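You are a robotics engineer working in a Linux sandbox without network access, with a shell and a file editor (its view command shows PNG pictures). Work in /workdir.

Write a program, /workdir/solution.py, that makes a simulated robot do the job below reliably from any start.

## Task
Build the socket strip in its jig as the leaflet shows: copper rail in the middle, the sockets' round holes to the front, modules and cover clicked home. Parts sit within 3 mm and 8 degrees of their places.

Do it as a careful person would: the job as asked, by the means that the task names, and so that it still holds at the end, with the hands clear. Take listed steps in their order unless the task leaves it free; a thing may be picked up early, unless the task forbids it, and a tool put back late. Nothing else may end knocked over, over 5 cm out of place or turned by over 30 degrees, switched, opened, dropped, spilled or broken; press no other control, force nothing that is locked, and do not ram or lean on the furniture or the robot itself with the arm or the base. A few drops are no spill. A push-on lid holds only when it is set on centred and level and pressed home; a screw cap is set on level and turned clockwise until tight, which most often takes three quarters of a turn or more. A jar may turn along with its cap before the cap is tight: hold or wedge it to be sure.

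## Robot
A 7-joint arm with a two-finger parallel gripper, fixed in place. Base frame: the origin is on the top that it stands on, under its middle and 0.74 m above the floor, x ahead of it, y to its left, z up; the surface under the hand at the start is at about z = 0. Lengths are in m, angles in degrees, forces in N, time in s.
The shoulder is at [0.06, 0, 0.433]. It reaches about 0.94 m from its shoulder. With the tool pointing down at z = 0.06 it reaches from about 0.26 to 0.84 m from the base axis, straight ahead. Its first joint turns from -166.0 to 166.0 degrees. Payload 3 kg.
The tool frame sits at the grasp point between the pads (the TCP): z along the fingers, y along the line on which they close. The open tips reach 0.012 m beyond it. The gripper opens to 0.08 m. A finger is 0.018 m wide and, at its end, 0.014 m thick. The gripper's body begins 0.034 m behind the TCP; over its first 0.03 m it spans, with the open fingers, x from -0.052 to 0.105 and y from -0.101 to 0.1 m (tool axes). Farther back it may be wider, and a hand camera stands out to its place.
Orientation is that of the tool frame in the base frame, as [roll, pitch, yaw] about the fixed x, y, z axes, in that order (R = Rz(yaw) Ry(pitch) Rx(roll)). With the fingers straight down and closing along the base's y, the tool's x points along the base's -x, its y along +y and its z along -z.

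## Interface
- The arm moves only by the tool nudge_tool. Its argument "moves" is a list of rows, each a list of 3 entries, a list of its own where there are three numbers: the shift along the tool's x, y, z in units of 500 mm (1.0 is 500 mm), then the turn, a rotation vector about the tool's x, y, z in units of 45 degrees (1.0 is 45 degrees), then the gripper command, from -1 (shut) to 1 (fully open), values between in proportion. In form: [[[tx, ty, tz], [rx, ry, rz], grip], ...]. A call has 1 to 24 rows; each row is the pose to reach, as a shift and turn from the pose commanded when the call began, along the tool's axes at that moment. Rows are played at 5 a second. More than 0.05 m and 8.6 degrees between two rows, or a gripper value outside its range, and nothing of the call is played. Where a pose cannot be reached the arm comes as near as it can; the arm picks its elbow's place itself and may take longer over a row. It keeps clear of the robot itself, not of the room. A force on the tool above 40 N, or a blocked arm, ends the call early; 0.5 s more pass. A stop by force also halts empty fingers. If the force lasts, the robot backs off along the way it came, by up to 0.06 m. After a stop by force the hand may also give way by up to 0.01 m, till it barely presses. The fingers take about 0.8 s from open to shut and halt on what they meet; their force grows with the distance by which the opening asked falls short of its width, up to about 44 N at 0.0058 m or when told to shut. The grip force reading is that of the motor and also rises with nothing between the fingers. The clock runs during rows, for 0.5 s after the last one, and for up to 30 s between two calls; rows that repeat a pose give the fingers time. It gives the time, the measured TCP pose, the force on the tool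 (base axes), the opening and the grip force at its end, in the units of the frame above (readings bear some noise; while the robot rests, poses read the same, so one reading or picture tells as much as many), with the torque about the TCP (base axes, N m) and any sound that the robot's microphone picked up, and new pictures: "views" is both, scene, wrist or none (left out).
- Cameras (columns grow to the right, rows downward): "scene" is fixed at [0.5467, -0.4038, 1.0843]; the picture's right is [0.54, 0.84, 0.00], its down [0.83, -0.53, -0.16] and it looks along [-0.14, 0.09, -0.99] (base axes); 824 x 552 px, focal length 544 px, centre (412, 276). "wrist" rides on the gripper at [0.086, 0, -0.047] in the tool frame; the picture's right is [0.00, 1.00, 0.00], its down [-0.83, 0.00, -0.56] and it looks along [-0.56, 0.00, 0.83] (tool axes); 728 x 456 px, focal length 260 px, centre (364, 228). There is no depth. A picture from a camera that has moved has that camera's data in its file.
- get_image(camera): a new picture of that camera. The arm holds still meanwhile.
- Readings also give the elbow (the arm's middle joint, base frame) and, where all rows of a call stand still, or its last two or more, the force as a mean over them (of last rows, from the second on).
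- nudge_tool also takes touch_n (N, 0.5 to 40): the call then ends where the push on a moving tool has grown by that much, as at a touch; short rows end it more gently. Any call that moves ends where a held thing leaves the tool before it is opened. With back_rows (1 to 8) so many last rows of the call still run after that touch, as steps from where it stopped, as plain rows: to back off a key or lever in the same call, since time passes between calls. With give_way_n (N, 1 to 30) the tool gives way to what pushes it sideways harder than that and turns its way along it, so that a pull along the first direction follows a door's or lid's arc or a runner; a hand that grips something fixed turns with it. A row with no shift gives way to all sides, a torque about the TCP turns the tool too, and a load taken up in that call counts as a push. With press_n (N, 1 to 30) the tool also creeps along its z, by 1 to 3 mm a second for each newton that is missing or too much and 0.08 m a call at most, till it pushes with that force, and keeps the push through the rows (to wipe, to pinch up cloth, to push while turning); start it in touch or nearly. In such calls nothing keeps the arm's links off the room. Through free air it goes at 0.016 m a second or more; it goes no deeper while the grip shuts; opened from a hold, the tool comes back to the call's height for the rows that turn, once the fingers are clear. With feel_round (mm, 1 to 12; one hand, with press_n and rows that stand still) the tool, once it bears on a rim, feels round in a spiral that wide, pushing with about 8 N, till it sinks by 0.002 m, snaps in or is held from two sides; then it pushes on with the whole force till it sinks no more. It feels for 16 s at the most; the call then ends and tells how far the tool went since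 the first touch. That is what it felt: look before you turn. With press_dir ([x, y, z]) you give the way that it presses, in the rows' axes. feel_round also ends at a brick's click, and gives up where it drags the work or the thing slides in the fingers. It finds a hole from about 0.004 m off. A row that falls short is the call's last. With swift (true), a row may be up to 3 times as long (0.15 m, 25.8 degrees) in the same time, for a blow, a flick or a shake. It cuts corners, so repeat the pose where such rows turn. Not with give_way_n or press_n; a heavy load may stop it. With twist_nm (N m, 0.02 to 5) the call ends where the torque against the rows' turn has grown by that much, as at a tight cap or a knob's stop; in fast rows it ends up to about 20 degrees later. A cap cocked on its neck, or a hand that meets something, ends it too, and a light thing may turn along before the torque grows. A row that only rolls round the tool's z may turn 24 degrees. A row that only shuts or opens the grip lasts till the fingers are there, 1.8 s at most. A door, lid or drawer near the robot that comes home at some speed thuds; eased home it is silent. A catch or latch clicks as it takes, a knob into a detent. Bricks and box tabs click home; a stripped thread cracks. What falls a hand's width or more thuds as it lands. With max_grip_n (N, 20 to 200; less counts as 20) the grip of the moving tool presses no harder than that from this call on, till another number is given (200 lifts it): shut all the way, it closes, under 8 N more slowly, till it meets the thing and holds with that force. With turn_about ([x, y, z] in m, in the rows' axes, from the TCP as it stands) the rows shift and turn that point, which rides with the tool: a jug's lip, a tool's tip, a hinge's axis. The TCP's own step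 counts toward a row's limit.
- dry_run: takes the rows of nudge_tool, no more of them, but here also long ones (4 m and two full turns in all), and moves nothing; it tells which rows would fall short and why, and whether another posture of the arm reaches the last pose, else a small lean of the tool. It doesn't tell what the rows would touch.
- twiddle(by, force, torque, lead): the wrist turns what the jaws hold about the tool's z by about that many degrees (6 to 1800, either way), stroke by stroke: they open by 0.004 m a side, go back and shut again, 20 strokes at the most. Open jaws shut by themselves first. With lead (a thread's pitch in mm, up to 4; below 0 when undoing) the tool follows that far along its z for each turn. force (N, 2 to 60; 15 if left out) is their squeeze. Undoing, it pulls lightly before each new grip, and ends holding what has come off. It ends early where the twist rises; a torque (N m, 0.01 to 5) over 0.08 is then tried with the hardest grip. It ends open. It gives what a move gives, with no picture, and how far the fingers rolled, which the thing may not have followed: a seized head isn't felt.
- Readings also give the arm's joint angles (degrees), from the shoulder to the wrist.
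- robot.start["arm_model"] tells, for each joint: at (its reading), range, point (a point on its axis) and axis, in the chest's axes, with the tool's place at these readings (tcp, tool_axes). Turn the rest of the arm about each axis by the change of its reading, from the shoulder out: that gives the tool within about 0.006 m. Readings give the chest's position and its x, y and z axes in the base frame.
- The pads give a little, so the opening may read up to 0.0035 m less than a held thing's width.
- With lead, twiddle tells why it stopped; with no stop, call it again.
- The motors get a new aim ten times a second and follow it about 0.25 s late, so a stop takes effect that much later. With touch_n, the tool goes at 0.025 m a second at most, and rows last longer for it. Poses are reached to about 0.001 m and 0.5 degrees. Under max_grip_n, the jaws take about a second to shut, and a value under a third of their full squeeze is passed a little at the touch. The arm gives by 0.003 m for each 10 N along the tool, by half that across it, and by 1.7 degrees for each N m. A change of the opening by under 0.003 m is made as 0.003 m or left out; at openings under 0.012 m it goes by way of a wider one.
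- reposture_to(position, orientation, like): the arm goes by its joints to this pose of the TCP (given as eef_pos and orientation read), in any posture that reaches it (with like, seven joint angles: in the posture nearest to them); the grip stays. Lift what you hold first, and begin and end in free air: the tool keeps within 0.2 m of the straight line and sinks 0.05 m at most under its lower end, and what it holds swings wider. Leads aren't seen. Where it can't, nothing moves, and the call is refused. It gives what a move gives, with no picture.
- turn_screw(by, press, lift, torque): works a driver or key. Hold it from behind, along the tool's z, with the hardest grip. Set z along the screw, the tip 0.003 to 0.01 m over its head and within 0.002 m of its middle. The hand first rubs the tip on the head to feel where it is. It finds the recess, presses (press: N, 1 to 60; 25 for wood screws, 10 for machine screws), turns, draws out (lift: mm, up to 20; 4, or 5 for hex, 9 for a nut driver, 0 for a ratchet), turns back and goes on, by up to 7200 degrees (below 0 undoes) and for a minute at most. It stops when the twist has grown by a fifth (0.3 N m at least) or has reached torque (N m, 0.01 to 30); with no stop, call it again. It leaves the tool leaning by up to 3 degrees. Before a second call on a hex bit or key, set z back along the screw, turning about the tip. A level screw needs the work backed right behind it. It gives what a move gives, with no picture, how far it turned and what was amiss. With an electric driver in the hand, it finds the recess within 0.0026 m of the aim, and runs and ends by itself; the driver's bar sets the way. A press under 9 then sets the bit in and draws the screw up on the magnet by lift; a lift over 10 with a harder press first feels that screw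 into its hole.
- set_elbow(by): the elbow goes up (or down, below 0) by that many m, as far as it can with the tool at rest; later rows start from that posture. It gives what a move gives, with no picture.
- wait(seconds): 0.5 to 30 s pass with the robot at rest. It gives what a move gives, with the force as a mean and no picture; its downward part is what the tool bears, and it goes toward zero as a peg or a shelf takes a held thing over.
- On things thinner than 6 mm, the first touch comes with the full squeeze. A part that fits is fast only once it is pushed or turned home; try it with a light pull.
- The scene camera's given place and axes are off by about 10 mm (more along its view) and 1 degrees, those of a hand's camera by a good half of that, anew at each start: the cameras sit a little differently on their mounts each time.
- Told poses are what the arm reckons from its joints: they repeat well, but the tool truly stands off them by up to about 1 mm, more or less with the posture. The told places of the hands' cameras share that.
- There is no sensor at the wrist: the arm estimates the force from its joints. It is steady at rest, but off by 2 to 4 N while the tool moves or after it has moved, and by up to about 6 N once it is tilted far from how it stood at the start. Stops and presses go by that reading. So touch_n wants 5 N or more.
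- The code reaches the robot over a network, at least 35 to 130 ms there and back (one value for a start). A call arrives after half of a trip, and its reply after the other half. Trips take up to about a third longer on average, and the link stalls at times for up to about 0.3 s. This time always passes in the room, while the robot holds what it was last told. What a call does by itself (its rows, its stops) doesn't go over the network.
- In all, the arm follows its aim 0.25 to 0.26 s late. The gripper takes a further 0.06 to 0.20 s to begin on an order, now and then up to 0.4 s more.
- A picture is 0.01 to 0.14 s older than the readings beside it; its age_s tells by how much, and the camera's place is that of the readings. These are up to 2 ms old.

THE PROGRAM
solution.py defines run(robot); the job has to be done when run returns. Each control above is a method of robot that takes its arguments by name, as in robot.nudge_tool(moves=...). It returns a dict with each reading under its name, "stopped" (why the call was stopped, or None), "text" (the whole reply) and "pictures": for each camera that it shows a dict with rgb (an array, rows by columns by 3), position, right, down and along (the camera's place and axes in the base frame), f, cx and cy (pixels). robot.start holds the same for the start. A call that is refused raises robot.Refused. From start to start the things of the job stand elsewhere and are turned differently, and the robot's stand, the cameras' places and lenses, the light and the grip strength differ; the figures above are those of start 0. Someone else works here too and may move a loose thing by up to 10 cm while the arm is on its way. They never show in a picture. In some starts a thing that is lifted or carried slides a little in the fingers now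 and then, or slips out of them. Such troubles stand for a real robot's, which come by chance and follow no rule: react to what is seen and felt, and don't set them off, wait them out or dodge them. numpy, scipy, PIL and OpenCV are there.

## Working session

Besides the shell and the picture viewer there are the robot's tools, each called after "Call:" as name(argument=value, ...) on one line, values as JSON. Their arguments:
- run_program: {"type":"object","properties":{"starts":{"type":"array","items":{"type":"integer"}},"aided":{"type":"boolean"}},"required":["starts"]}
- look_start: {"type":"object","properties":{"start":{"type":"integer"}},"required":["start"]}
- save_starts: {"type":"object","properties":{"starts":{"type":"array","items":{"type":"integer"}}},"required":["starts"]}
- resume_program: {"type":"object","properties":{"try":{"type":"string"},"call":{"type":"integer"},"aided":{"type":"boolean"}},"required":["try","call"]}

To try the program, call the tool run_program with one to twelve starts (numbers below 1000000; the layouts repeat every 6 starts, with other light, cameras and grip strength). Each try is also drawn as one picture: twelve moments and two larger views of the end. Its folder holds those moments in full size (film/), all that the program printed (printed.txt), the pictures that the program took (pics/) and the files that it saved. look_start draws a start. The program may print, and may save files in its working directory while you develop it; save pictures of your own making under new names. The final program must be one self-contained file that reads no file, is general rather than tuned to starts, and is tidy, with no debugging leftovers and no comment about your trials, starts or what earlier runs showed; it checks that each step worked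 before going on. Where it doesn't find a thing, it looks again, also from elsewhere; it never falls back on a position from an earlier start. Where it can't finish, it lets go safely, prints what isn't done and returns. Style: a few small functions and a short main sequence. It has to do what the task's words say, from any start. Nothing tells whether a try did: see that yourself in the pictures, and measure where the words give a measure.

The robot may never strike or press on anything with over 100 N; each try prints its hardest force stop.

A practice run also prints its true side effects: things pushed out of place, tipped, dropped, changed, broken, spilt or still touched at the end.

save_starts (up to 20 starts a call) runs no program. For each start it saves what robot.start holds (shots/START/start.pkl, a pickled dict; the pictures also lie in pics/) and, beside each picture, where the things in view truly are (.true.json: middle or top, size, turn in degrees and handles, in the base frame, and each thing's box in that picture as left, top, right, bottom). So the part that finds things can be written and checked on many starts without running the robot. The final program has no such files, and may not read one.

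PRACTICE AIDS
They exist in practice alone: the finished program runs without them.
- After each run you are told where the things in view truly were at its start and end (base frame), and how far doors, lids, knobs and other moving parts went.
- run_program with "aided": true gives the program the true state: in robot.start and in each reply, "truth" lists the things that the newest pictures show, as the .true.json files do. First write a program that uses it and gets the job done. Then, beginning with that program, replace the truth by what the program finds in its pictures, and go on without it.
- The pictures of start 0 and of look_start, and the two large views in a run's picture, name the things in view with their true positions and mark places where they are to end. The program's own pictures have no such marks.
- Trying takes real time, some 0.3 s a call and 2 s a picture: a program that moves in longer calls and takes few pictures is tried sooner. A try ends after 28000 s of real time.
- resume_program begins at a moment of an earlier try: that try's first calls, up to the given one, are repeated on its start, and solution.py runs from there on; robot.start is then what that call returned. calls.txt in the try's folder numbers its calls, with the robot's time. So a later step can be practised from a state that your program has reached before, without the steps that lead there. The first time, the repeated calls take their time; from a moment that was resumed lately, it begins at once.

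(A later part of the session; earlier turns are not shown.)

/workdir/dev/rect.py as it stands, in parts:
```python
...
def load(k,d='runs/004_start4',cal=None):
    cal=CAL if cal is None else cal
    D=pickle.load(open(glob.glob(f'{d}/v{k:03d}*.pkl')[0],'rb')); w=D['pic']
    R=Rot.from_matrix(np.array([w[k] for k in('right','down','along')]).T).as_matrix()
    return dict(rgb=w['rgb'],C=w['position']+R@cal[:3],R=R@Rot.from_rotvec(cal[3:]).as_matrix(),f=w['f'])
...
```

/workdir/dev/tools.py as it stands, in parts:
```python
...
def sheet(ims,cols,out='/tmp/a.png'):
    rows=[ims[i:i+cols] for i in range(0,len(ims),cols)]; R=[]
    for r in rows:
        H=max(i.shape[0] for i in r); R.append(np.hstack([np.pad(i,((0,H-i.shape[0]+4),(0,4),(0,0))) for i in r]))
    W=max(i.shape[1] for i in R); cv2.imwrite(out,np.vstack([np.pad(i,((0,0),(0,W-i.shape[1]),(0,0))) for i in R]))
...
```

View /tmp/a.png

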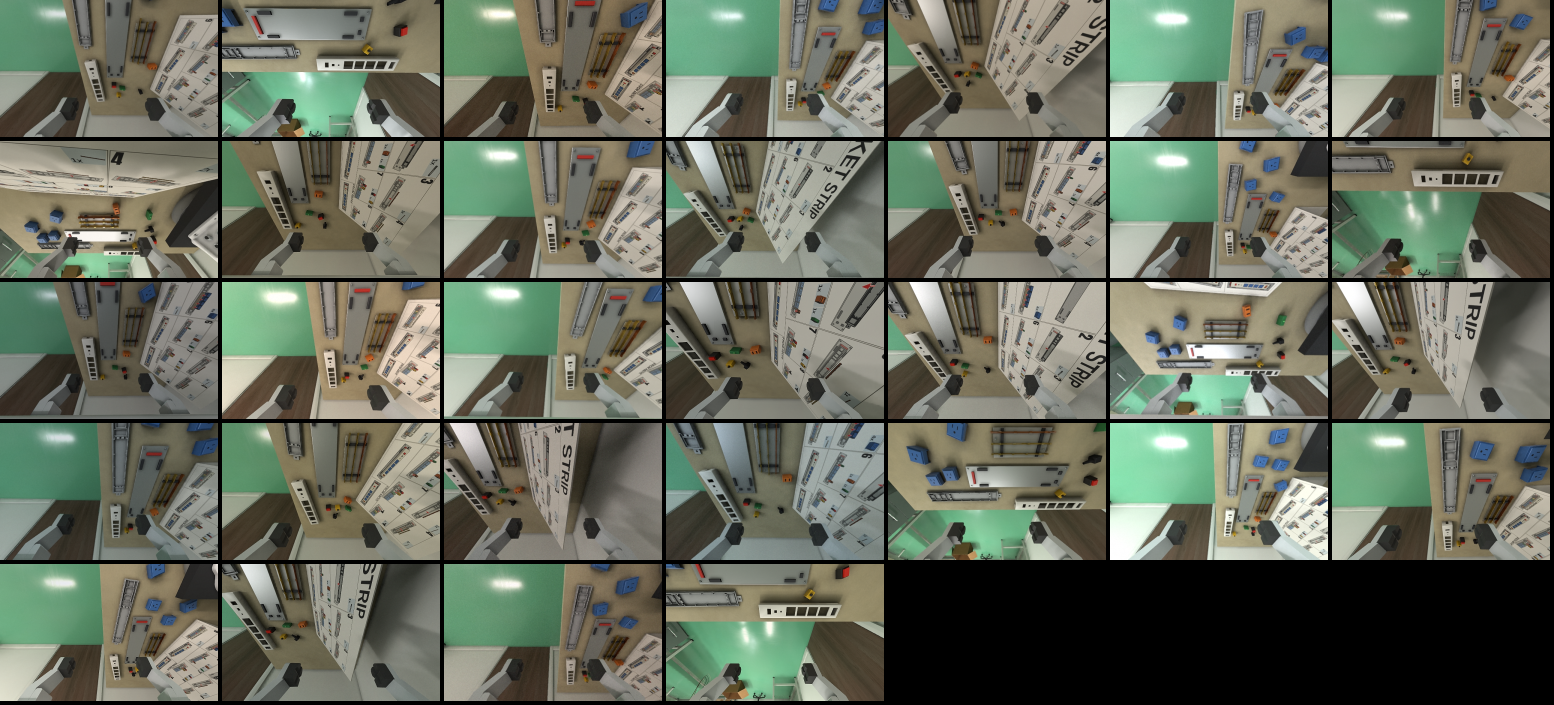

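```bash
cd /workdir; ls; ls src dev runs; cat src/a_geo.py src/b_model.py src/b_parts.py
```

```text
dev
pics
runs
shots
solution.py
src
start0
dev:
arm0.py
calib0.py
e1.py
e2.py
e3.py
e4.py
l_cover.py
l_jig.py
l_mod.py
l_rail.py
l_shell.py
mk.sh
mont.py
pics.py
rect.py
tomo.py
tools.py
x0.py
x1.py
xlib.py

runs:
002_start1
003_start4
004_start4
005_start4
006_start0
006_start1
006_start10
006_start2
006_start3
006_start5
007_start3
008_start3
009_start3
010_start3
011_start3
012_start3
013_start1

src:
a_geo.py
b_model.py
b_parts.py
c_view.py
import itertools

import cv2
import numpy as np
from scipy.optimize import least_squares
from scipy.spatial.transform import Rotation

MM = 0.001


# ---------------------------------------------------------------- poses

def shift(x=0.0, y=0.0, z=0.0):
    pose = np.eye(4)
    pose[:3, 3] = x, y, z
    return pose


def turn(x=0.0, y=0.0, z=0.0):
    """The pose of a rotation vector, in degrees."""
    pose = np.eye(4)
    pose[:3, :3] = cv2.Rodrigues(np.radians([x, y, z]))[0]
    return pose


def turn_of(pose):
    return Rotation.from_matrix(pose[:3, :3]).as_rotvec(degrees=True)


def yaw_of(pose):
    return np.degrees(np.arctan2(pose[1, 0], pose[0, 0]))


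def inverse(pose):
    return np.linalg.inv(pose)


def apply(pose, points):
    return np.asarray(points) @ pose[:3, :3].T + pose[:3, 3]


def unit(vectors):
    return vectors / (np.linalg.norm(vectors, axis=-1, keepdims=True) + 1e-12)


DOWN = turn(x=180)


# ---------------------------------------------------------------- shapes, in mm

def box(x0, x1, y0, y1, z0, z1):
    return np.sort([[x0, y0, z0], [x1, y1, z1]], axis=0).astype(float)


def block(length, width, z0, z1, x=0.0, y=0.0):
    return box(x - length / 2, x + length / 2, y - width / 2, y + width / 2, z0, z1)


def outline(length, width, z, x=0.0, y=0.0, bright=0):
    """The four edges of a level rectangle. bright: 1 if it is lighter than its
    surroundings, -1 if darker, 0 if that depends on the light."""
    corners = [(x + a * length / 2, y + b * width / 2, z) for a, b in ((-1, -1), (1, -1), (1, 1), (-1, 1))]
    return [(corners[i - 1], corners[i], bright) for i in range(4)]


def ring(radius, z, x=0.0, y=0.0, bright=0):
    angles = np.linspace(0, 2 * np.pi, 13)
    corners = np.c_[x + radius * np.cos(angles), y + radius * np.sin(angles), np.full(13, z)]
    return [(a, b, bright) for a, b in zip(corners, corners[1:])]


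def wires(solid, floor=True):
    """The edges of a box; those of its floor can be left out."""
    (x, y, _), (length, width, _) = solid.mean(axis=0), solid[1] - solid[0]
    top, bottom = (outline(length, width, z, x, y) for z in solid[::-1, 2])
    return top + [(a[0], b[0], 0) for a, b in zip(top, bottom)] + (bottom if floor else [])


def corners_of(solid):
    return np.array(list(itertools.product(*solid.T)))


class Shape:
    """Boxes that fill space and hide things, and points along the edges that a camera sees."""

    def __init__(self, solids, edges, spacing=2.0):
        self.solids = np.array(solids) * MM
        self.bounds = np.array([self.solids[:, 0].min(axis=0), self.solids[:, 1].max(axis=0)])
        rows = []
        for start, end, bright in edges:
            run = np.subtract(end, start)
            count = int(np.clip(np.linalg.norm(run) / spacing, 1, 40))
            rows += [np.r_[(start + run * (i + 0.5) / count) * MM, unit(run), bright] for i in range(count)]
        self.points, self.tangents, bright = np.split(np.array(rows), [3, 6], axis=1)
        self.bright = bright[:, 0]


# ---------------------------------------------------------------- the kit, in mm; each origin is under the middle

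SIDES = (-1, 1)
BAYS = (-35.5, 10.5, 56.5, 102.5)
POCKETS = {"boot": (-153, 18, 22), "switch": (-126.5, 22, 30), "breaker": (-99.5, 20, 28),
           "surge": (-76.5, 14, 38), "charger": (147.5, 23, 38)}


def jig_shape():
    """The origin is on top of the plate. Each guide is chamfered towards the shell."""
    guides = [(block(40, 10.2, 0, 4, 135 * a, 34.8 * b), block(40, 8.4, 4, 7, 135 * a, 35.7 * b))
              for a in SIDES for b in SIDES]
    guides += [(block(10.2, 14.2, 0, 4, 173.8, 19.8 * b), block(8.4, 14.2, 4, 7, 174.7, 19.8 * b)) for b in SIDES]
    guides += [(block(10.2, 54, 0, 4, -173.8), block(8.4, 54, 4, 7, -174.7))]
    edges = outline(398.5, 93, 0)
    for foot, top in guides:
        edges += wires(foot)[8:] + wires(top)[:4]
    return Shape([block(398.5, 93, -8, 0), *itertools.chain(*guides)], edges)


def shell_shape():
    solids = [block(336, 58, 0, 3), block(17, 22, 0, 4, 176.5)]
    edges = outline(335.7, 58, 7.8) + outline(17, 22.2, 4, 176.5)[1:] + outline(328, 46.5, 12.3, bright=-1)[1::2]
    edges += outline(328, 44, 7.8, bright=-1)[::2]
    for side in SIDES:
        solids += [box(-168, 168, 23.3 * side, 29 * side, 0, 8), box(-165, 165, 23.3 * side, 26 * side, 0, 13),
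                   block(4, 58, 0, 8, 166 * side)]
        for x in (-62, 129):
            solids += [block(5.2, 7.2, 0, 11, x, 7.5 * side)]
            edges += outline(5.2, 7.2, 11, x, 7.5 * side, 1)[::2] + outline(5.2, 9.9, 9.5, x, 7.5 * side, 1)[1::2]
        for x in np.arange(-58.5, 126, 46):
            edges += outline(3.3, 4, 11.9, x, 21.5 * side, 1)[::2]
    for x, length, width in POCKETS.values():
        edges += outline(length + 4.75, width + 4.75, 10, x, 0, 1) + outline(length + 0.55, width + 0.55, 9, x, 0, -1)
        solids += [wall for side in SIDES for wall in (block(length + 4, 2, 0, 9, x, side * (width / 2 + 1.3)),
                                                       block(2, width + 4, 0, 9, x + side * (length / 2 + 1.3)))]
    return Shape(solids, edges)


def cover_shape():
    body = block(335, 57.4, 0, 30)
    windows = [(-126.5, 15, 23.8), (-99.5, 11, 11), (-76.5, 6.3, 6.3), (147.5, 19.4, 32.4)]
    windows += [(x, 38.4, 38.2) for x in BAYS]
    return Shape([body], wires(body) + [e for x, *size in windows for e in outline(*size, 31, x, 0, -1)])


def rail_shape():
    edges = outline(195, 1.2, 13)[1::2] + outline(195, 4.4, 0.6)[1::2]
    for x, side in itertools.product((-93.4, -69, -23, 23, 69, 93.4), SIDES):
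        corners = [(x + dx, 2.2 * side, z) for dx, z in ((-4, 1), (-4, 12.6), (4, 12.6), (4, 1))]
        edges += [(a, b, 0) for a, b in zip(corners, corners[1:])]
    return Shape([block(195, 1.2, 0, 13)], edges)


def rack_shape():
    bars = [box(57 * a, 67 * a, y0, y1, 6, 12) for a in SIDES for y0, y1 in ((-39, -33), (-27, -3), (3, 27), (33, 39))]
    return Shape([block(180, 84, 0, 6), *bars], outline(179.7, 83.7, 5.8) + [e for bar in bars for e in wires(bar)])


def module_shape(length, width, height, cap, marks):
    body = block(length, width, 0, height)
    return Shape([body, cap], wires(body) + marks)


SHAPES = {
    "jig": jig_shape(), "rack": rack_shape(), "shell": shell_shape(), "cover": cover_shape(), "rail": rail_shape(),
    "socket": module_shape(43.7, 45.6, 31.5, block(35.7, 35.7, 31, 35.6),
                           outline(35.7, 35.6, 35.6) + ring(2.75, 35.8, 0, -7.85, -1)
                           + outline(2.1, 7.9, 35.8, -6.3, 4.5, -1) + outline(2.1, 7.9, 35.8, 6.3, 4.5, -1)),
    "charger": module_shape(22.6, 37.3, 31.7, block(17.7, 30, 31, 35.5),
                            outline(17.7, 30, 35.6) + outline(12.3, 5, 35.7, 0, -8, -1) + outline(12.3, 5, 35.7, 0, 8, -1)),
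    "surge": module_shape(13.7, 37.5, 30.7, block(4, 4, 30, 35), ring(2.55, 34.8, bright=1)),
    "switch": module_shape(21.4, 29.3, 31.5, block(14.5, 23.3, 31, 38.2), outline(14.5, 23.3, 38.2) + outline(14.5, 23.3, 31.7)),
    "breaker": module_shape(19.8, 27.7, 30.8, block(8.5, 8.5, 30, 38.5),
                            ring(5, 38.3, bright=-1) + ring(5, 30.8, bright=-1)),
    "boot": module_shape(17.5, 21.4, 27.4, box(-35, -9, -4, 4, 13, 21), []),
}
```

```bash
cd /workdir; cat src/c_view.py dev/tools.py dev/mk.sh dev/pics.py
```

```text
# ---------------------------------------------------------------- pictures and pose fitting

CAMERA = shift(0.086, 0, -0.047) @ turn(y=-34.23) @ turn(z=90)
OPPONENT = np.float32([[1 / 3, 1 / 3, 1 / 3], [0.8, -0.8, 0], [0.4, 0.4, -0.8]])


def nudged(pose, change):
    """A pose changed along and about its own axes (mm and degrees)."""
    return pose @ shift(*change[:3] * MM) @ turn(*change[3:])


def fingers(opening):
    """The boxes that the two fingers fill, in the tool's frame."""
    gap = opening / 2 / MM
    return np.array([box(-half, half, side * (gap + inner), side * (gap + outer), z0, z1) for side in (-1, 1)
                     for half, inner, outer, z0, z1 in ((10, 0, 15, -9, 13), (12, 1, 22, -22, -9),
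                                                        (13, 1, 30, -60, -22))]) * MM


def hidden(points, eye, solids, pose):
    """Which points lie behind one of the boxes as seen from the eye."""
    start = apply(inverse(pose), points)[:, None]
    ray = apply(inverse(pose), eye) - start + 1e-12
    near, far = np.sort([(solids[:, 0] + 0.3 * MM - start) / ray, (solids[:, 1] - 0.3 * MM - start) / ray], axis=0)
    return (np.maximum(near.max(axis=2), 0) < np.minimum(far.min(axis=2), 1)).any(axis=1)


class View:
    """A picture of the wrist camera. mount is the correction of the camera's told pose."""

    def __init__(self, picture, opening, mount):
        self.rgb = picture["rgb"].astype(np.float32)
        self.colour = cv2.GaussianBlur(self.rgb @ OPPONENT.T, (0, 0), 0.6)
        self.focal, self.centre = picture["f"], np.array([picture["cx"], picture["cy"]]) - 0.5
        self.told = shift(*picture["position"])
        axes = np.transpose([picture[axis] for axis in ("right", "down", "along")])
        self.told[:3, :3] = Rotation.from_matrix(axes).as_matrix()
        self.tool = self.told @ inverse(CAMERA)
        self.opening, self.mount = opening, mount

    @property
    def camera(self):
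        return nudged(self.told, self.mount)

    def project(self, points):
        local = apply(inverse(self.camera), points)
        return local[..., :2] / np.maximum(local[..., 2:], 1e-3) * self.focal + self.centre

    def on_level(self, pixels, z):
        """The points at height z that these pixels show."""
        camera, flat = self.camera, (np.asarray(pixels) - self.centre) / self.focal
        rays = flat @ camera[:3, :2].T + camera[:3, 2]
        return camera[:3, 3] + rays * (z - camera[2, 3]) / np.minimum(rays[..., 2:], -1e-3)

    def sees(self, points, things=(), margin=4):
        pixels = self.project(points)
        seen = ((pixels > margin) & (pixels < 2 * self.centre - margin)).all(axis=1)
        for solids, pose in [(fingers(self.opening + 0 * MM), self.tool), *things]:
            if seen.any():
                seen[seen] = ~hidden(points[seen], self.camera[:3, 3], solids, pose)
        return seen

    def edges(self, points, tangents, bright, reach):
        """Looks for an edge within reach pixels of each point. Gives the edges' places,
        their normals, and weights from 0 to 1 that grow with the contrast."""
        pixels = self.project(points)
        along = unit(self.project(points + tangents * 1e-4) - pixels)
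        normals = along[:, ::-1] * [1, -1]
        steps = np.arange(-reach - 1, reach + 1.25, 0.5)
        line = pixels[:, None] + normals[:, None] * steps[:, None]
        profile = sum(cv2.remap(self.colour, np.float32(line + along[:, None] * side), None, cv2.INTER_CUBIC,
                                borderMode=cv2.BORDER_REPLICATE) for side in (-1.2, 0, 1.2)) / 3
        slope = profile[:, 2:] - profile[:, :-2]
        strength = np.linalg.norm(slope, axis=2)
        strength = np.where(bright[:, None] * slope[..., 0] < 0, 0, strength)
        before, middle, after = strength[:, :-2], strength[:, 1:-1], strength[:, 2:]
        peaks = (middle >= before) & (middle > after)
        best = np.argmax(peaks * np.sqrt(middle) / (1 + (steps[2:-2] / reach) ** 2), axis=1)
        before, middle, after, peak = (a[np.arange(len(best)), best] for a in (before, middle, after, peaks))
        offset = steps[2:-2][best] + 0.25 * peak * (before - after) / np.minimum(before + after - 2 * middle, -1e-6)
        return pixels + normals * offset[:, None], normals, peak * middle ** 2 / (middle ** 2 + 6 ** 2)


def fit(shape, pose, views, freedom, things=(), reaches=(6, 4, 2.5, 1.5, 1.5), calibrate=False):
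    """Moves a shape's edges onto those in the views. freedom is the expected error of the pose
    (3 x mm, 3 x degrees); things are the (boxes, pose) that may hide it. With calibrate, the
    camera's mount is corrected too. Gives the pose and the share of its edges that were found."""
    spread = np.r_[freedom, [8, 8, 8, 1, 1, 1] if calibrate else []] + 1e-6
    change, mount, share = np.zeros(len(spread)), views[0].mount.copy(), 0.0

    def misses(change, matches):
        if calibrate:
            views[0].mount[:] = mount + change[6:]
        moved = nudged(pose, change[:6])
        return np.concatenate([((view.project(apply(moved, points)) - places) * normals).sum(axis=1)
                               for view, points, places, normals, _ in matches])

    for reach in reaches:
        moved, matches = nudged(pose, change[:6]), []
        points, tangents = apply(moved, shape.points), shape.tangents @ moved[:3, :3].T
        for view in views:
            seen = view.sees(points, [(shape.solids, moved), *things])
            if seen.any():
                matches.append((view, shape.points[seen],
                                *view.edges(points[seen], tangents[seen], shape.bright[seen], reach)))
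        if sum(len(match[1]) for match in matches) < 12:
            return pose, 0.0
        contrast, base = np.concatenate([match[4] for match in matches]), misses(change, matches)
        slopes = np.array([(misses(change + step, matches) - base) / 0.01 for step in np.eye(len(spread)) * 0.01]).T
        step = np.zeros(len(spread))
        for scale in (reach, reach / 2, reach / 3, reach / 3):
            weights = contrast / (1 + ((base + slopes @ step) / scale) ** 2) / reach ** 2
            step = -np.linalg.solve(slopes.T * weights @ slopes + np.diag(spread ** -2),
                                    slopes.T * weights @ base + change / spread ** 2)
        change = change + step
        share = np.mean(contrast * np.exp(-misses(change, matches) ** 2))
    return nudged(pose, change[:6]), share
import pickle,glob,sys,os
for f in sorted(glob.glob('/workdir/src/[abc]_*.py')): exec(open(f).read())
MOUNT4=np.array([3.27,3.91,2.43,-0.227,0.038,-0.062])
def loadv(d,k,mount):
    D=pickle.load(open(glob.glob(f'/workdir/runs/{d}/v{k:03d}*.pkl')[0],'rb')); v=View(D['pic'],D['width'],mount); v.name=f'{d}/{k}'; v.truth=D.get('truth'); return v
def overlay(v,items,things=(),scale=3,crop=True,pad=15,reach=1.5,size=None):
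    P=[]
    for shape,T in items:
        pts=apply(T,shape.points); s=v.sees(pts,[(shape.solids,T),*things])
        if s.any():
            pl,n,w=v.edges(pts[s],(shape.tangents@T[:3,:3].T)[s],shape.bright[s],reach); P.append((v.project(pts[s]),pl,w))
    if not P: return np.zeros((50,50,3),np.uint8)
    px,pl,w=[np.concatenate(a) for a in zip(*P)]
    lo=np.maximum(px.min(0)-pad,0).astype(int) if crop else np.array([0,0]); hi=np.minimum(px.max(0)+pad,[728,456]).astype(int) if crop else np.array([728,456])
    if size: scale=min(size[0]/(hi-lo)[0],size[1]/(hi-lo)[1])
    im=cv2.resize(np.clip(v.rgb[lo[1]:hi[1],lo[0]:hi[0],::-1],0,255).astype(np.uint8),None,fx=scale,fy=scale,interpolation=cv2.INTER_CUBIC)
    for p,q,ww in zip(px,pl,w):
        good=ww*np.exp(-((p-q)**2).sum())>0.4
        cv2.circle(im,tuple(np.round(((p-lo+0.5)*scale-0.5)*8).astype(int)),9,(0,255,0) if good else (255,0,255),-1,cv2.LINE_AA,3)
    return im
def sheet(ims,cols,out='/tmp/a.png'):
    rows=[ims[i:i+cols] for i in range(0,len(ims),cols)]; R=[]
    for r in rows:
        H=max(i.shape[0] for i in r); R.append(np.hstack([np.pad(i,((0,H-i.shape[0]+4),(0,4),(0,0))) for i in r]))
    W=max(i.shape[1] for i in R); cv2.imwrite(out,np.vstack([np.pad(i,((0,0),(0,W-i.shape[1]),(0,0))) for i in R]))
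def show(T): return f"{(T[:3,3]*1000).round(2)} {turn_of(T@turn(z=-yaw_of(T)))[:2].round(2)} yaw {yaw_of(T):.2f}"
def learn(make,P0,groups,fixed=(),iters=6,sig=1.0,viewsig=0.25,reaches=(3,2,1.5,1.5,1.5,1.5),zsig=0.3):
    """groups: list of [pose, views, things]; optimises model parameters, poses, small per-view shifts"""
    names=[k for k in P0 if k not in fixed]; P=dict(P0)
    def raw(P):
        s,e,*_=make(type('p',(),P)); return s,np.array([np.r_[a,b,c] for a,b,c in e],float)
    vs=[(gi,v) for gi,g in enumerate(groups) for v in g[1]]; off=np.zeros((len(vs),3))
    for reach in reaches:
        s,E=raw(P); sol=np.array(s)*MM
        cnt=np.clip(np.linalg.norm(E[:,3:6]-E[:,:3],axis=1)/2,1,40).astype(int)
        ei=np.repeat(np.arange(len(E)),cnt); fr=np.concatenate([(np.arange(c)+.5)/c for c in cnt])[:,None]
        pts=lambda E:(E[ei,:3]*(1-fr)+E[ei,3:6]*fr)*MM
        p0=pts(E); tg=unit(E[ei,3:6]-E[ei,:3]); dP=[(pts(raw({**P,k:P[k]+.01})[1])-p0)/.01 for k in names]
        n=len(names)+6*len(groups)+3*len(vs); A=[];b=[];W=[];EI=[]
        for vi,(gi,v) in enumerate(vs):
            T=shift(*off[vi]*MM)@groups[gi][0]; X=apply(T,p0); seen=v.sees(X,[(sol,T),*groups[gi][2]])
            if seen.sum()<5: continue
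            pl,nr,w=v.edges(X[seen],(tg@T[:3,:3].T)[seen],E[ei,6][seen],reach)
            f=lambda X:((v.project(X[seen])-pl)*nr).sum(1); r=f(X); J=np.zeros((len(r),n))
            for k,d in enumerate(dP): J[:,k]=(f(apply(T,p0+d*.01))-r)/.01
            for k in range(6): J[:,len(names)+6*gi+k]=(f(apply(nudged(T,np.eye(6)[k]*.01),p0))-r)/.01
            for k in range(3): J[:,len(names)+6*len(groups)+3*vi+k]=(f(X+np.eye(3)[k]*1e-5)-r)/.01
            A.append(J);b.append(r);W.append(w);EI.append(ei[seen])
        A,b,W,EI=map(np.concatenate,(A,b,W,EI))
        sg=np.r_[np.full(len(names),sig),np.tile([5,5,zsig,.05,.05,3],len(groups)),np.full(3*len(vs),viewsig)]
        x0=np.r_[[P[k]-P0[k] for k in names],np.concatenate([[0,0,(g[0][2,3]-(g[3] if len(g)>3 else 0))*1000,*turn_of(turn(z=-yaw_of(g[0]))@g[0])[:2],0] for g in groups]),off.ravel()]; st=np.zeros(n)
        for _ in range(5):
            w=W/(1+((b+A@st)/(reach/3))**2)*0.3; H=A.T*w@A+np.diag(sg**-2); st=-np.linalg.solve(H,A.T*w@b+x0/sg**2)
        for k,d in zip(names,st): P[k]+=d
        for gi,g in enumerate(groups): g[0]=nudged(g[0],st[len(names)+6*gi:][:6])
        off+=st[len(names)+6*len(groups):].reshape(-1,3)
    sd=np.sqrt(np.diag(np.linalg.inv(H)))
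    print(' '.join(f'{k}={P[k]:.2f}({s:.2f})' for k,s in zip(names,sd))); 
    for g in groups: print('  pose',show(g[0]))
    r=b+A@st; print('  share',np.mean(W*np.exp(-r**2)).round(3),'view offsets',off.std(0).round(2))
    learn.edge=[(i,np.mean((W*np.exp(-r**2))[EI==i]) if (EI==i).any() else np.nan) for i in range(len(E))]; learn.off=off
    return P
def mk(make,P,spacing=2.0): 
    s,e=make(type('p',(),P)); return Shape(s,e,spacing)
#!/bin/bash
cd /workdir; cat src/[abc]_*.py "$@" > solution.py
exec(open('/workdir/dev/tools.py').read())
d=sys.argv[1]; sc=float(sys.argv[2]); cols=int(sys.argv[3]); ims=[]
for k in sys.argv[4:]:
    f=sorted(glob.glob(f'/workdir/runs/{d}*/v{int(k):03d}*.pkl'))[0]; D=pickle.load(open(f,'rb'))
    im=cv2.resize(np.ascontiguousarray(D['pic']['rgb'][...,::-1]),None,fx=sc,fy=sc,interpolation=cv2.INTER_CUBIC if sc>1 else cv2.INTER_AREA)
    cv2.putText(im,os.path.basename(f)[:-4],(5,15),0,.5,(255,0,255),1); ims.append(im)
sheet(ims,cols)
```

```bash
cd /workdir; cat dev/x0.py dev/x1.py
```

```text
import pickle,time
exec_tmp=None
class Chain:
    def __init__(self, start):
        model = start["arm_model"]
        self.zero = np.array(model["at"])
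        self.low, self.high = np.array(model["range"]).T
        self.points = np.array(model["point"]) + start["chest position"]
        self.axes = unit(np.array(model["axis"]))
        self.tool = shift(*np.add(model["tcp"], start["chest position"]))
        self.tool[:3, :3] = Rotation.from_matrix(np.transpose(model["tool_axes"])).as_matrix()
    def links(self, joints):
        poses = [np.eye(4)]
        for point, axis, angle in zip(self.points, self.axes, joints - self.zero):
            poses.append(poses[-1] @ shift(*point) @ turn(*axis * angle) @ shift(*-point))
        return poses[1:]
    def solve(self, goal, seed):
        def miss(q):
            t = self.links(q)[-1] @ self.tool
            return np.r_[(t - goal)[:3, 3] * 1000, (t - goal)[:3, :3].ravel() * 200, 0.01 * q[2], 0.002 * q[4]]
        r = least_squares(miss, np.clip(seed, self.low + 5, self.high - 5), bounds=(self.low + 4, self.high - 4), max_nfev=60)
        return r.x if np.abs(r.fun[:12]).max() < 0.5 else None
    def posture(self, goal):
        b = np.degrees(np.arctan2(goal[1, 3], goal[0, 3] - self.points[0, 0]))
        j7 = (180 + b - yaw_of(goal) + 225) % 360 - 225
        return self.solve(goal, np.array([b, 20, 0, 125, 0, 30, j7]))
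np.set_printoptions(suppress=True)
def show(T): return f"{(T[:3,3]*1000).round(2)} {turn_of(T@turn(z=-yaw_of(T)))[:2].round(2)} yaw {yaw_of(T):.2f}"
def d6(A,B):
    D=inverse(A)@B; return np.r_[D[:3,3]*1000,turn_of(D)].round(2)
SKIP=("joints allow a turn about the tool's z of",'wrist_torque','text','pictures','truth','eef_pos','orientation','joint angles','elbow','chest position','chest axes','time_s','taken','arm_model')
class Arm:
    def __init__(s, robot, mount=None):
        s.r = robot; s.last = robot.start; s.grip = 1.0; s.chain = Chain(robot.start); s.C=s.T; s.mount=np.zeros(6) if mount is None else np.array(mount); s.n=0; s.truth={}
        s.note(robot.start)
    def note(s,r):
        tr=r.get('truth')
        if tr:
            tr=tr['things'] if isinstance(tr,dict) else tr
            for n in {t['name'] for t in tr}: s.truth[n]=[t for t in tr if t['name']==n]
    @property
    def T(s):
        T = shift(*s.last['eef_pos']); T[:3,:3] = Rotation.from_euler('xyz', s.last['orientation'], degrees=True).as_matrix(); return T
    def move(s, goal=None, w=None, step=0.04, hold=0, tag=None, **kw):
        if w is not None: s.grip = float(np.clip(w/0.04-1,-1,1))
        goal=s.C if goal is None else goal
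        d = inverse(s.C) @ goal; rv = turn_of(d); p = d[:3,3]
        n = max(1, int(np.ceil(max(np.linalg.norm(p)/step, np.linalg.norm(rv)/8))))
        rows = [[list(p*k/n/0.5), list(rv*k/n/45), s.grip] for k in range(1,n+1)]
        s.last = s.r.nudge_tool(moves=rows+[rows[-1]]*hold, **kw)
        odd=s.last['stopped'] or any('reach' in k for k in s.last) or 'press_n' in kw
        s.C=s.T if odd else goal
        if tag or odd: print(tag, d6(goal,s.T), {k:(v[:40] if isinstance(v,str) and k=='stopped' else v) for k,v in s.last.items() if k not in SKIP and v is not None and not k.startswith('stopped in') and not k.startswith('stops so')}, s.last['text'].split('time_s')[0])
        return s.last
    def swing(s, goal, q=None):
        q = s.chain.posture(goal) if q is None else q
        s.last = s.r.reposture_to(position=goal[:3,3].tolist(), orientation=Rotation.from_matrix(goal[:3,:3]).as_euler('xyz',degrees=True).tolist(), like=q.tolist())
        print('swing', q.round(), d6(goal,s.T), s.last['stopped']); s.C=goal
    def shot(s, name=None, cam='wrist'):
        r = s.r.get_image(camera=cam); pic = r['pictures'][cam]; s.note(r); s.n+=1
        pickle.dump({'pic':pic,'pos':s.last['eef_pos'],'ori':s.last['orientation'],'width':s.last['width'],'joints':s.last['joint angles'],'truth':r.get('truth'),'mount':s.mount}, open(f'v{s.n:03d}_{name}.pkl','wb'))
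        return View(pic,s.last['width'],s.mount)
def eye(frame,x,y,z,heading,pitch):
    T = frame @ turn(z=heading) @ DOWN @ turn(y=pitch)
    T[:3,3] = apply(frame,[x,y,z]) - T[:3,:3] @ CAMERA[:3,3]
    return T
def up(T,h): return shift(z=h)@T
def guess(a,name,i=0,dx=0):
    t=a.truth[name][i]; return shift(t['centre'][0],t['centre'][1],t['foot_top_z'][0])@turn(z=t['yaw'])@shift(dx)
TOP=turn(z=180)@DOWN
def pick(a,kind,T0,depth,opening,freedom=(3,3,.5,.1,.1,3)):
    G=shift(z=depth)@TOP
    a.swing(up(T0@G,0.10)); a.move(up(T0@G,0.045),w=0.08,hold=2)
    v=a.shot(kind+'_pre'); T,s=fit(SHAPES[kind],T0,[v],freedom,reaches=(8,6,4,2.5,1.5,1.5)); print(kind,'seen',show(T),round(s,2))
    a.move(up(T@G,0.02),w=opening,hold=3); a.move(T@G,step=0.01,hold=1,tag='down'); a.move(w=0,hold=3,tag='shut')
    a.move(up(T@G,0.06),step=0.02,tag='lift')
    v=a.shot(kind+'_held'); H,s=fit(SHAPES[kind],v.tool@inverse(G),[v],(1,1,.5,.3,.3,.5)); print(' in hand',d6(v.tool@inverse(G),H),round(s,2), 'tool', d6(a.C,v.tool))
    return inverse(v.tool)@H
def place(a,kind,H,seat,hover,base,B,local):
    a.swing(up(seat@inverse(H),0.09)); a.move(up(seat@inverse(H),hover),hold=2)
    v=a.shot(kind+'_over'); P,s=fit(SHAPES[kind],v.tool@H,[v],(.5,.5,.3,.2,.2,.3)); print(' in hand',d6(v.tool@H,P),round(s,2), 'tool', d6(a.C,v.tool)); H=inverse(v.tool)@P; a.C=v.tool
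    B2,s=fit(SHAPES[base],B,[v],(1,1,.3,.05,.05,.3),things=[(SHAPES[kind].solids,P)]); print(' base',d6(B,B2),round(s,2))
    return B2@local@inverse(H)
def run(robot):
    a=Arm(robot); J=shift(0.45,-0.2,0.008)
    a.move(up(a.C,0.02),w=0.08)
    for x,y,z,h,p in ((0.36,-0.2,0.14,-35,-15),(0.12,-0.36,0.14,-100,-15),(0.36,-0.04,0.16,-30,-15),(0.3,-0.3,0.3,-60,10)):
        T=eye(np.eye(4),x,y,z,h,p)
        if a.chain.posture(T) is None: print('no',x,y); continue
        a.swing(T); a.shot('plinth')
    # touch the side y- with the hand's end, the front with the hand's back, and the top with the fingers
    T=shift(0.0,-0.30,0.055)@TOP
    a.swing(up(T,0.1)); a.move(T); a.move(shift(y=0.07)@T,step=0.005,touch_n=6,tag='side'); print(show(a.T)); a.move(T); a.move(up(T,0.12))
    T=shift(0.0,-0.30,0.055)@turn(z=90)@TOP
    a.swing(up(T,0.12)); a.move(T); a.move(shift(y=0.11)@T,step=0.005,touch_n=6,tag='back'); print(show(a.T),a.last['joint angles']); a.move(T); a.move(up(T,0.12))
    T=shift(0.14,-0.13,0.14)@turn(z=-58)@turn(y=35)@turn(z=-30)@DOWN
    a.swing(up(T,0.03)); a.move(T,w=0,hold=3); a.move(up(T,-0.05),step=0.005,touch_n=6,tag='top'); print(show(a.T),a.last['joint angles']); a.shot('top'); a.move(T)
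    print(robot.start['arm_model'])
```

```bash
cd /workdir; cat > /tmp/s.py <<'E'
exec(open('/workdir/dev/tools.py').read())
ims=[]
for s in (0,1,2,3,5,10):
    D=pickle.load(open(glob.glob(f'/workdir/runs/006_start{s}/v000*.pkl')[0],'rb'))
    ims.append(np.ascontiguousarray(D['pic']['rgb'][...,::-1]))
sheet(ims,2)
print(D.keys()); print(D['truth'])
E
python /tmp/s.py; ls runs/006_start0 runs/013_start1; python -c "
import pickle
d=pickle.load(open('/workdir/shots/1/start.pkl','rb')); print(d.keys()); print(d['arm_model']); print(d['text'][:1500])"
```

```text
dict_keys(['pic', 'pos', 'ori', 'width', 'joints', 'truth'])
[{'name': 'bottom shell', 'centre': [0.27, -0.302, 0.007], 'size': [0.353, 0.058, 0.013], 'yaw': -7.0, 'tilt': 0, 'foot_top_z': [0.0, 0.013]}, {'name': 'brass rail', 'centre': [0.45, -0.08, 0.013], 'size': [0.195, 0.004, 0.013], 'yaw': 0.0, 'tilt': 0, 'foot_top_z': [0.006, 0.019]}, {'name': 'copper rail', 'centre': [0.45, -0.05, 0.013], 'size': [0.195, 0.004, 0.013], 'yaw': 0.0, 'tilt': 0, 'foot_top_z': [0.006, 0.019]}, {'name': 'brass rail', 'centre': [0.45, -0.11, 0.013], 'size': [0.195, 0.004, 0.013], 'yaw': 0.0, 'tilt': 0, 'foot_top_z': [0.006, 0.019]}, {'name': 'cord boot', 'centre': [0.792, -0.144, 0.014], 'size': [0.044, 0.022, 0.028], 'yaw': -26.0, 'tilt': 0, 'foot_top_z': [0.0, 0.028]}, {'name': 'socket module', 'centre': [0.188, -0.172, 0.018], 'size': [0.044, 0.046, 0.036], 'yaw': -6.0, 'tilt': 0, 'foot_top_z': [0.0, 0.036]}, {'name': 'socket module', 'centre': [0.062, -0.205, 0.018], 'size': [0.044, 0.046, 0.036], 'yaw': 24.0, 'tilt': 0, 'foot_top_z': [0.0, 0.036]}, {'name': 'socket module', 'centre': [0.263, -0.073, 0.018], 'size': [0.044, 0.046, 0.036], 'yaw': 0.0, 'tilt': 0, 'foot_top_z': [0.0, 0.036]}, {'name': 'socket module', 'centre':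 [0.192, -0.013, 0.018], 'size': [0.044, 0.046, 0.036], 'yaw': 29.0, 'tilt': 0, 'foot_top_z': [0.0, 0.036]}, {'name': 'switch module', 'centre': [0.718, -0.191, 0.019], 'size': [0.022, 0.03, 0.038], 'yaw': 8.0, 'tilt': 0, 'foot_top_z': [0.0, 0.039]}, {'name': 'breaker module', 'centre': [0.719, -0.134, 0.02], 'size': [0.02, 0.028, 0.04], 'yaw': 15.0, 'tilt': 0, 'foot_top_z': [0.0, 0.04]}, {'name': 'charger module', 'centre': [0.659, -0.081, 0.018], 'size': [0.023, 0.038, 0.036], 'yaw': -24.0, 'tilt': 0, 'foot_top_z': [0.0, 0.036]}, {'name': 'surge module', 'centre': [0.726, -0.069, 0.018], 'size': [0.014, 0.038, 0.036], 'yaw': -30.0, 'tilt': 0, 'foot_top_z': [0.0, 0.036]}, {'name': 'strip cover', 'centre': [0.706, -0.313, 0.016], 'size': [0.336, 0.058, 0.031], 'yaw': 8.0, 'tilt': 0, 'foot_top_z': [0.0, 0.031]}]
runs/006_start0:
J.pkl
calls.txt
film
film.png
pics
printed.txt
solution.py
v000_high.pkl
v002_s.pkl
v003_s.pkl
v004_s.pkl
v005_s.pkl
v006_s.pkl
v007_s.pkl
v020_scene.pkl

runs/013_start1:
calls.txt
film
film.png
pics
printed.txt
solution.py
v001_plinth.pkl
v002_plinth.pkl
v003_plinth.pkl
dict_keys(['stopped', 'text', 'time_s', 'eef_pos', 'orientation', 'wrist_force', 'wrist_torque', 'width', 'grip_force', 'joint angles', 'elbow', 'chest position', 'chest axes', 'pictures', 'arm_model'])
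{'at': [-62.71, -5.16, -0.42, 151.92, 0.0, 33.31, -63.13], 'range': [[-164.0, 164.0], [-99.0, 99.0], [-164.0, 164.0], [6.0, 174.0], [-164.0, 164.0], [-33.0, 179.0], [-209.0, 119.0]], 'point': [[0.06, 0.0, 0.0], [0.06, 0.0, 0.0], [0.047, 0.0253, 0.3148], [0.0841, -0.048, 0.3222], [0.2106, -0.2973, 0.0462], [0.2106, -0.2973, 0.0462], [0.2504, -0.3756, -0.0609]], 'axis': [[0.0, 0.0, 1.0], [0.8887, 0.4585, 0.0], [-0.0413, 0.08, 0.9959], [0.892, 0.452, 0.0007], [0.2483, -0.4888, -0.8363], [0.8921, 0.4519, 0.0007], [0.0001, 0.0013, -1.0]], 'slides': [False, False, False, False, False, False, False], 'tcp': [0.2504, -0.3755, -0.1609], 'tool_axes': [[-1.0, 0.0, -0.0001], [0.0, 1.0, 0.0013], [0.0001, 0.0013, -1.0]]}
time_s: 0.0
eef_pos: [0.2503, -0.3756, 0.2719]
orientation: [179.9, 0.0, -180.0]
wrist_force: [0.0, 0.0, 0.0]
wrist_torque: [0.0, 0.0, 0.0]
width: 0.08
grip_force: 0.1
joint angles: [-62.7, -5.2, -0.4, 151.9, 0.0, 33.3, -63.1]
elbow: [0.0842, -0.048, 0.7551]
chest position: [-0.0002, 0.0001, 0.433]
chest axes: [[1.0, -0.0004, 0.0], [0.0004, 1.0, 0.0], [0.0, 0.0, 1.0]]
```

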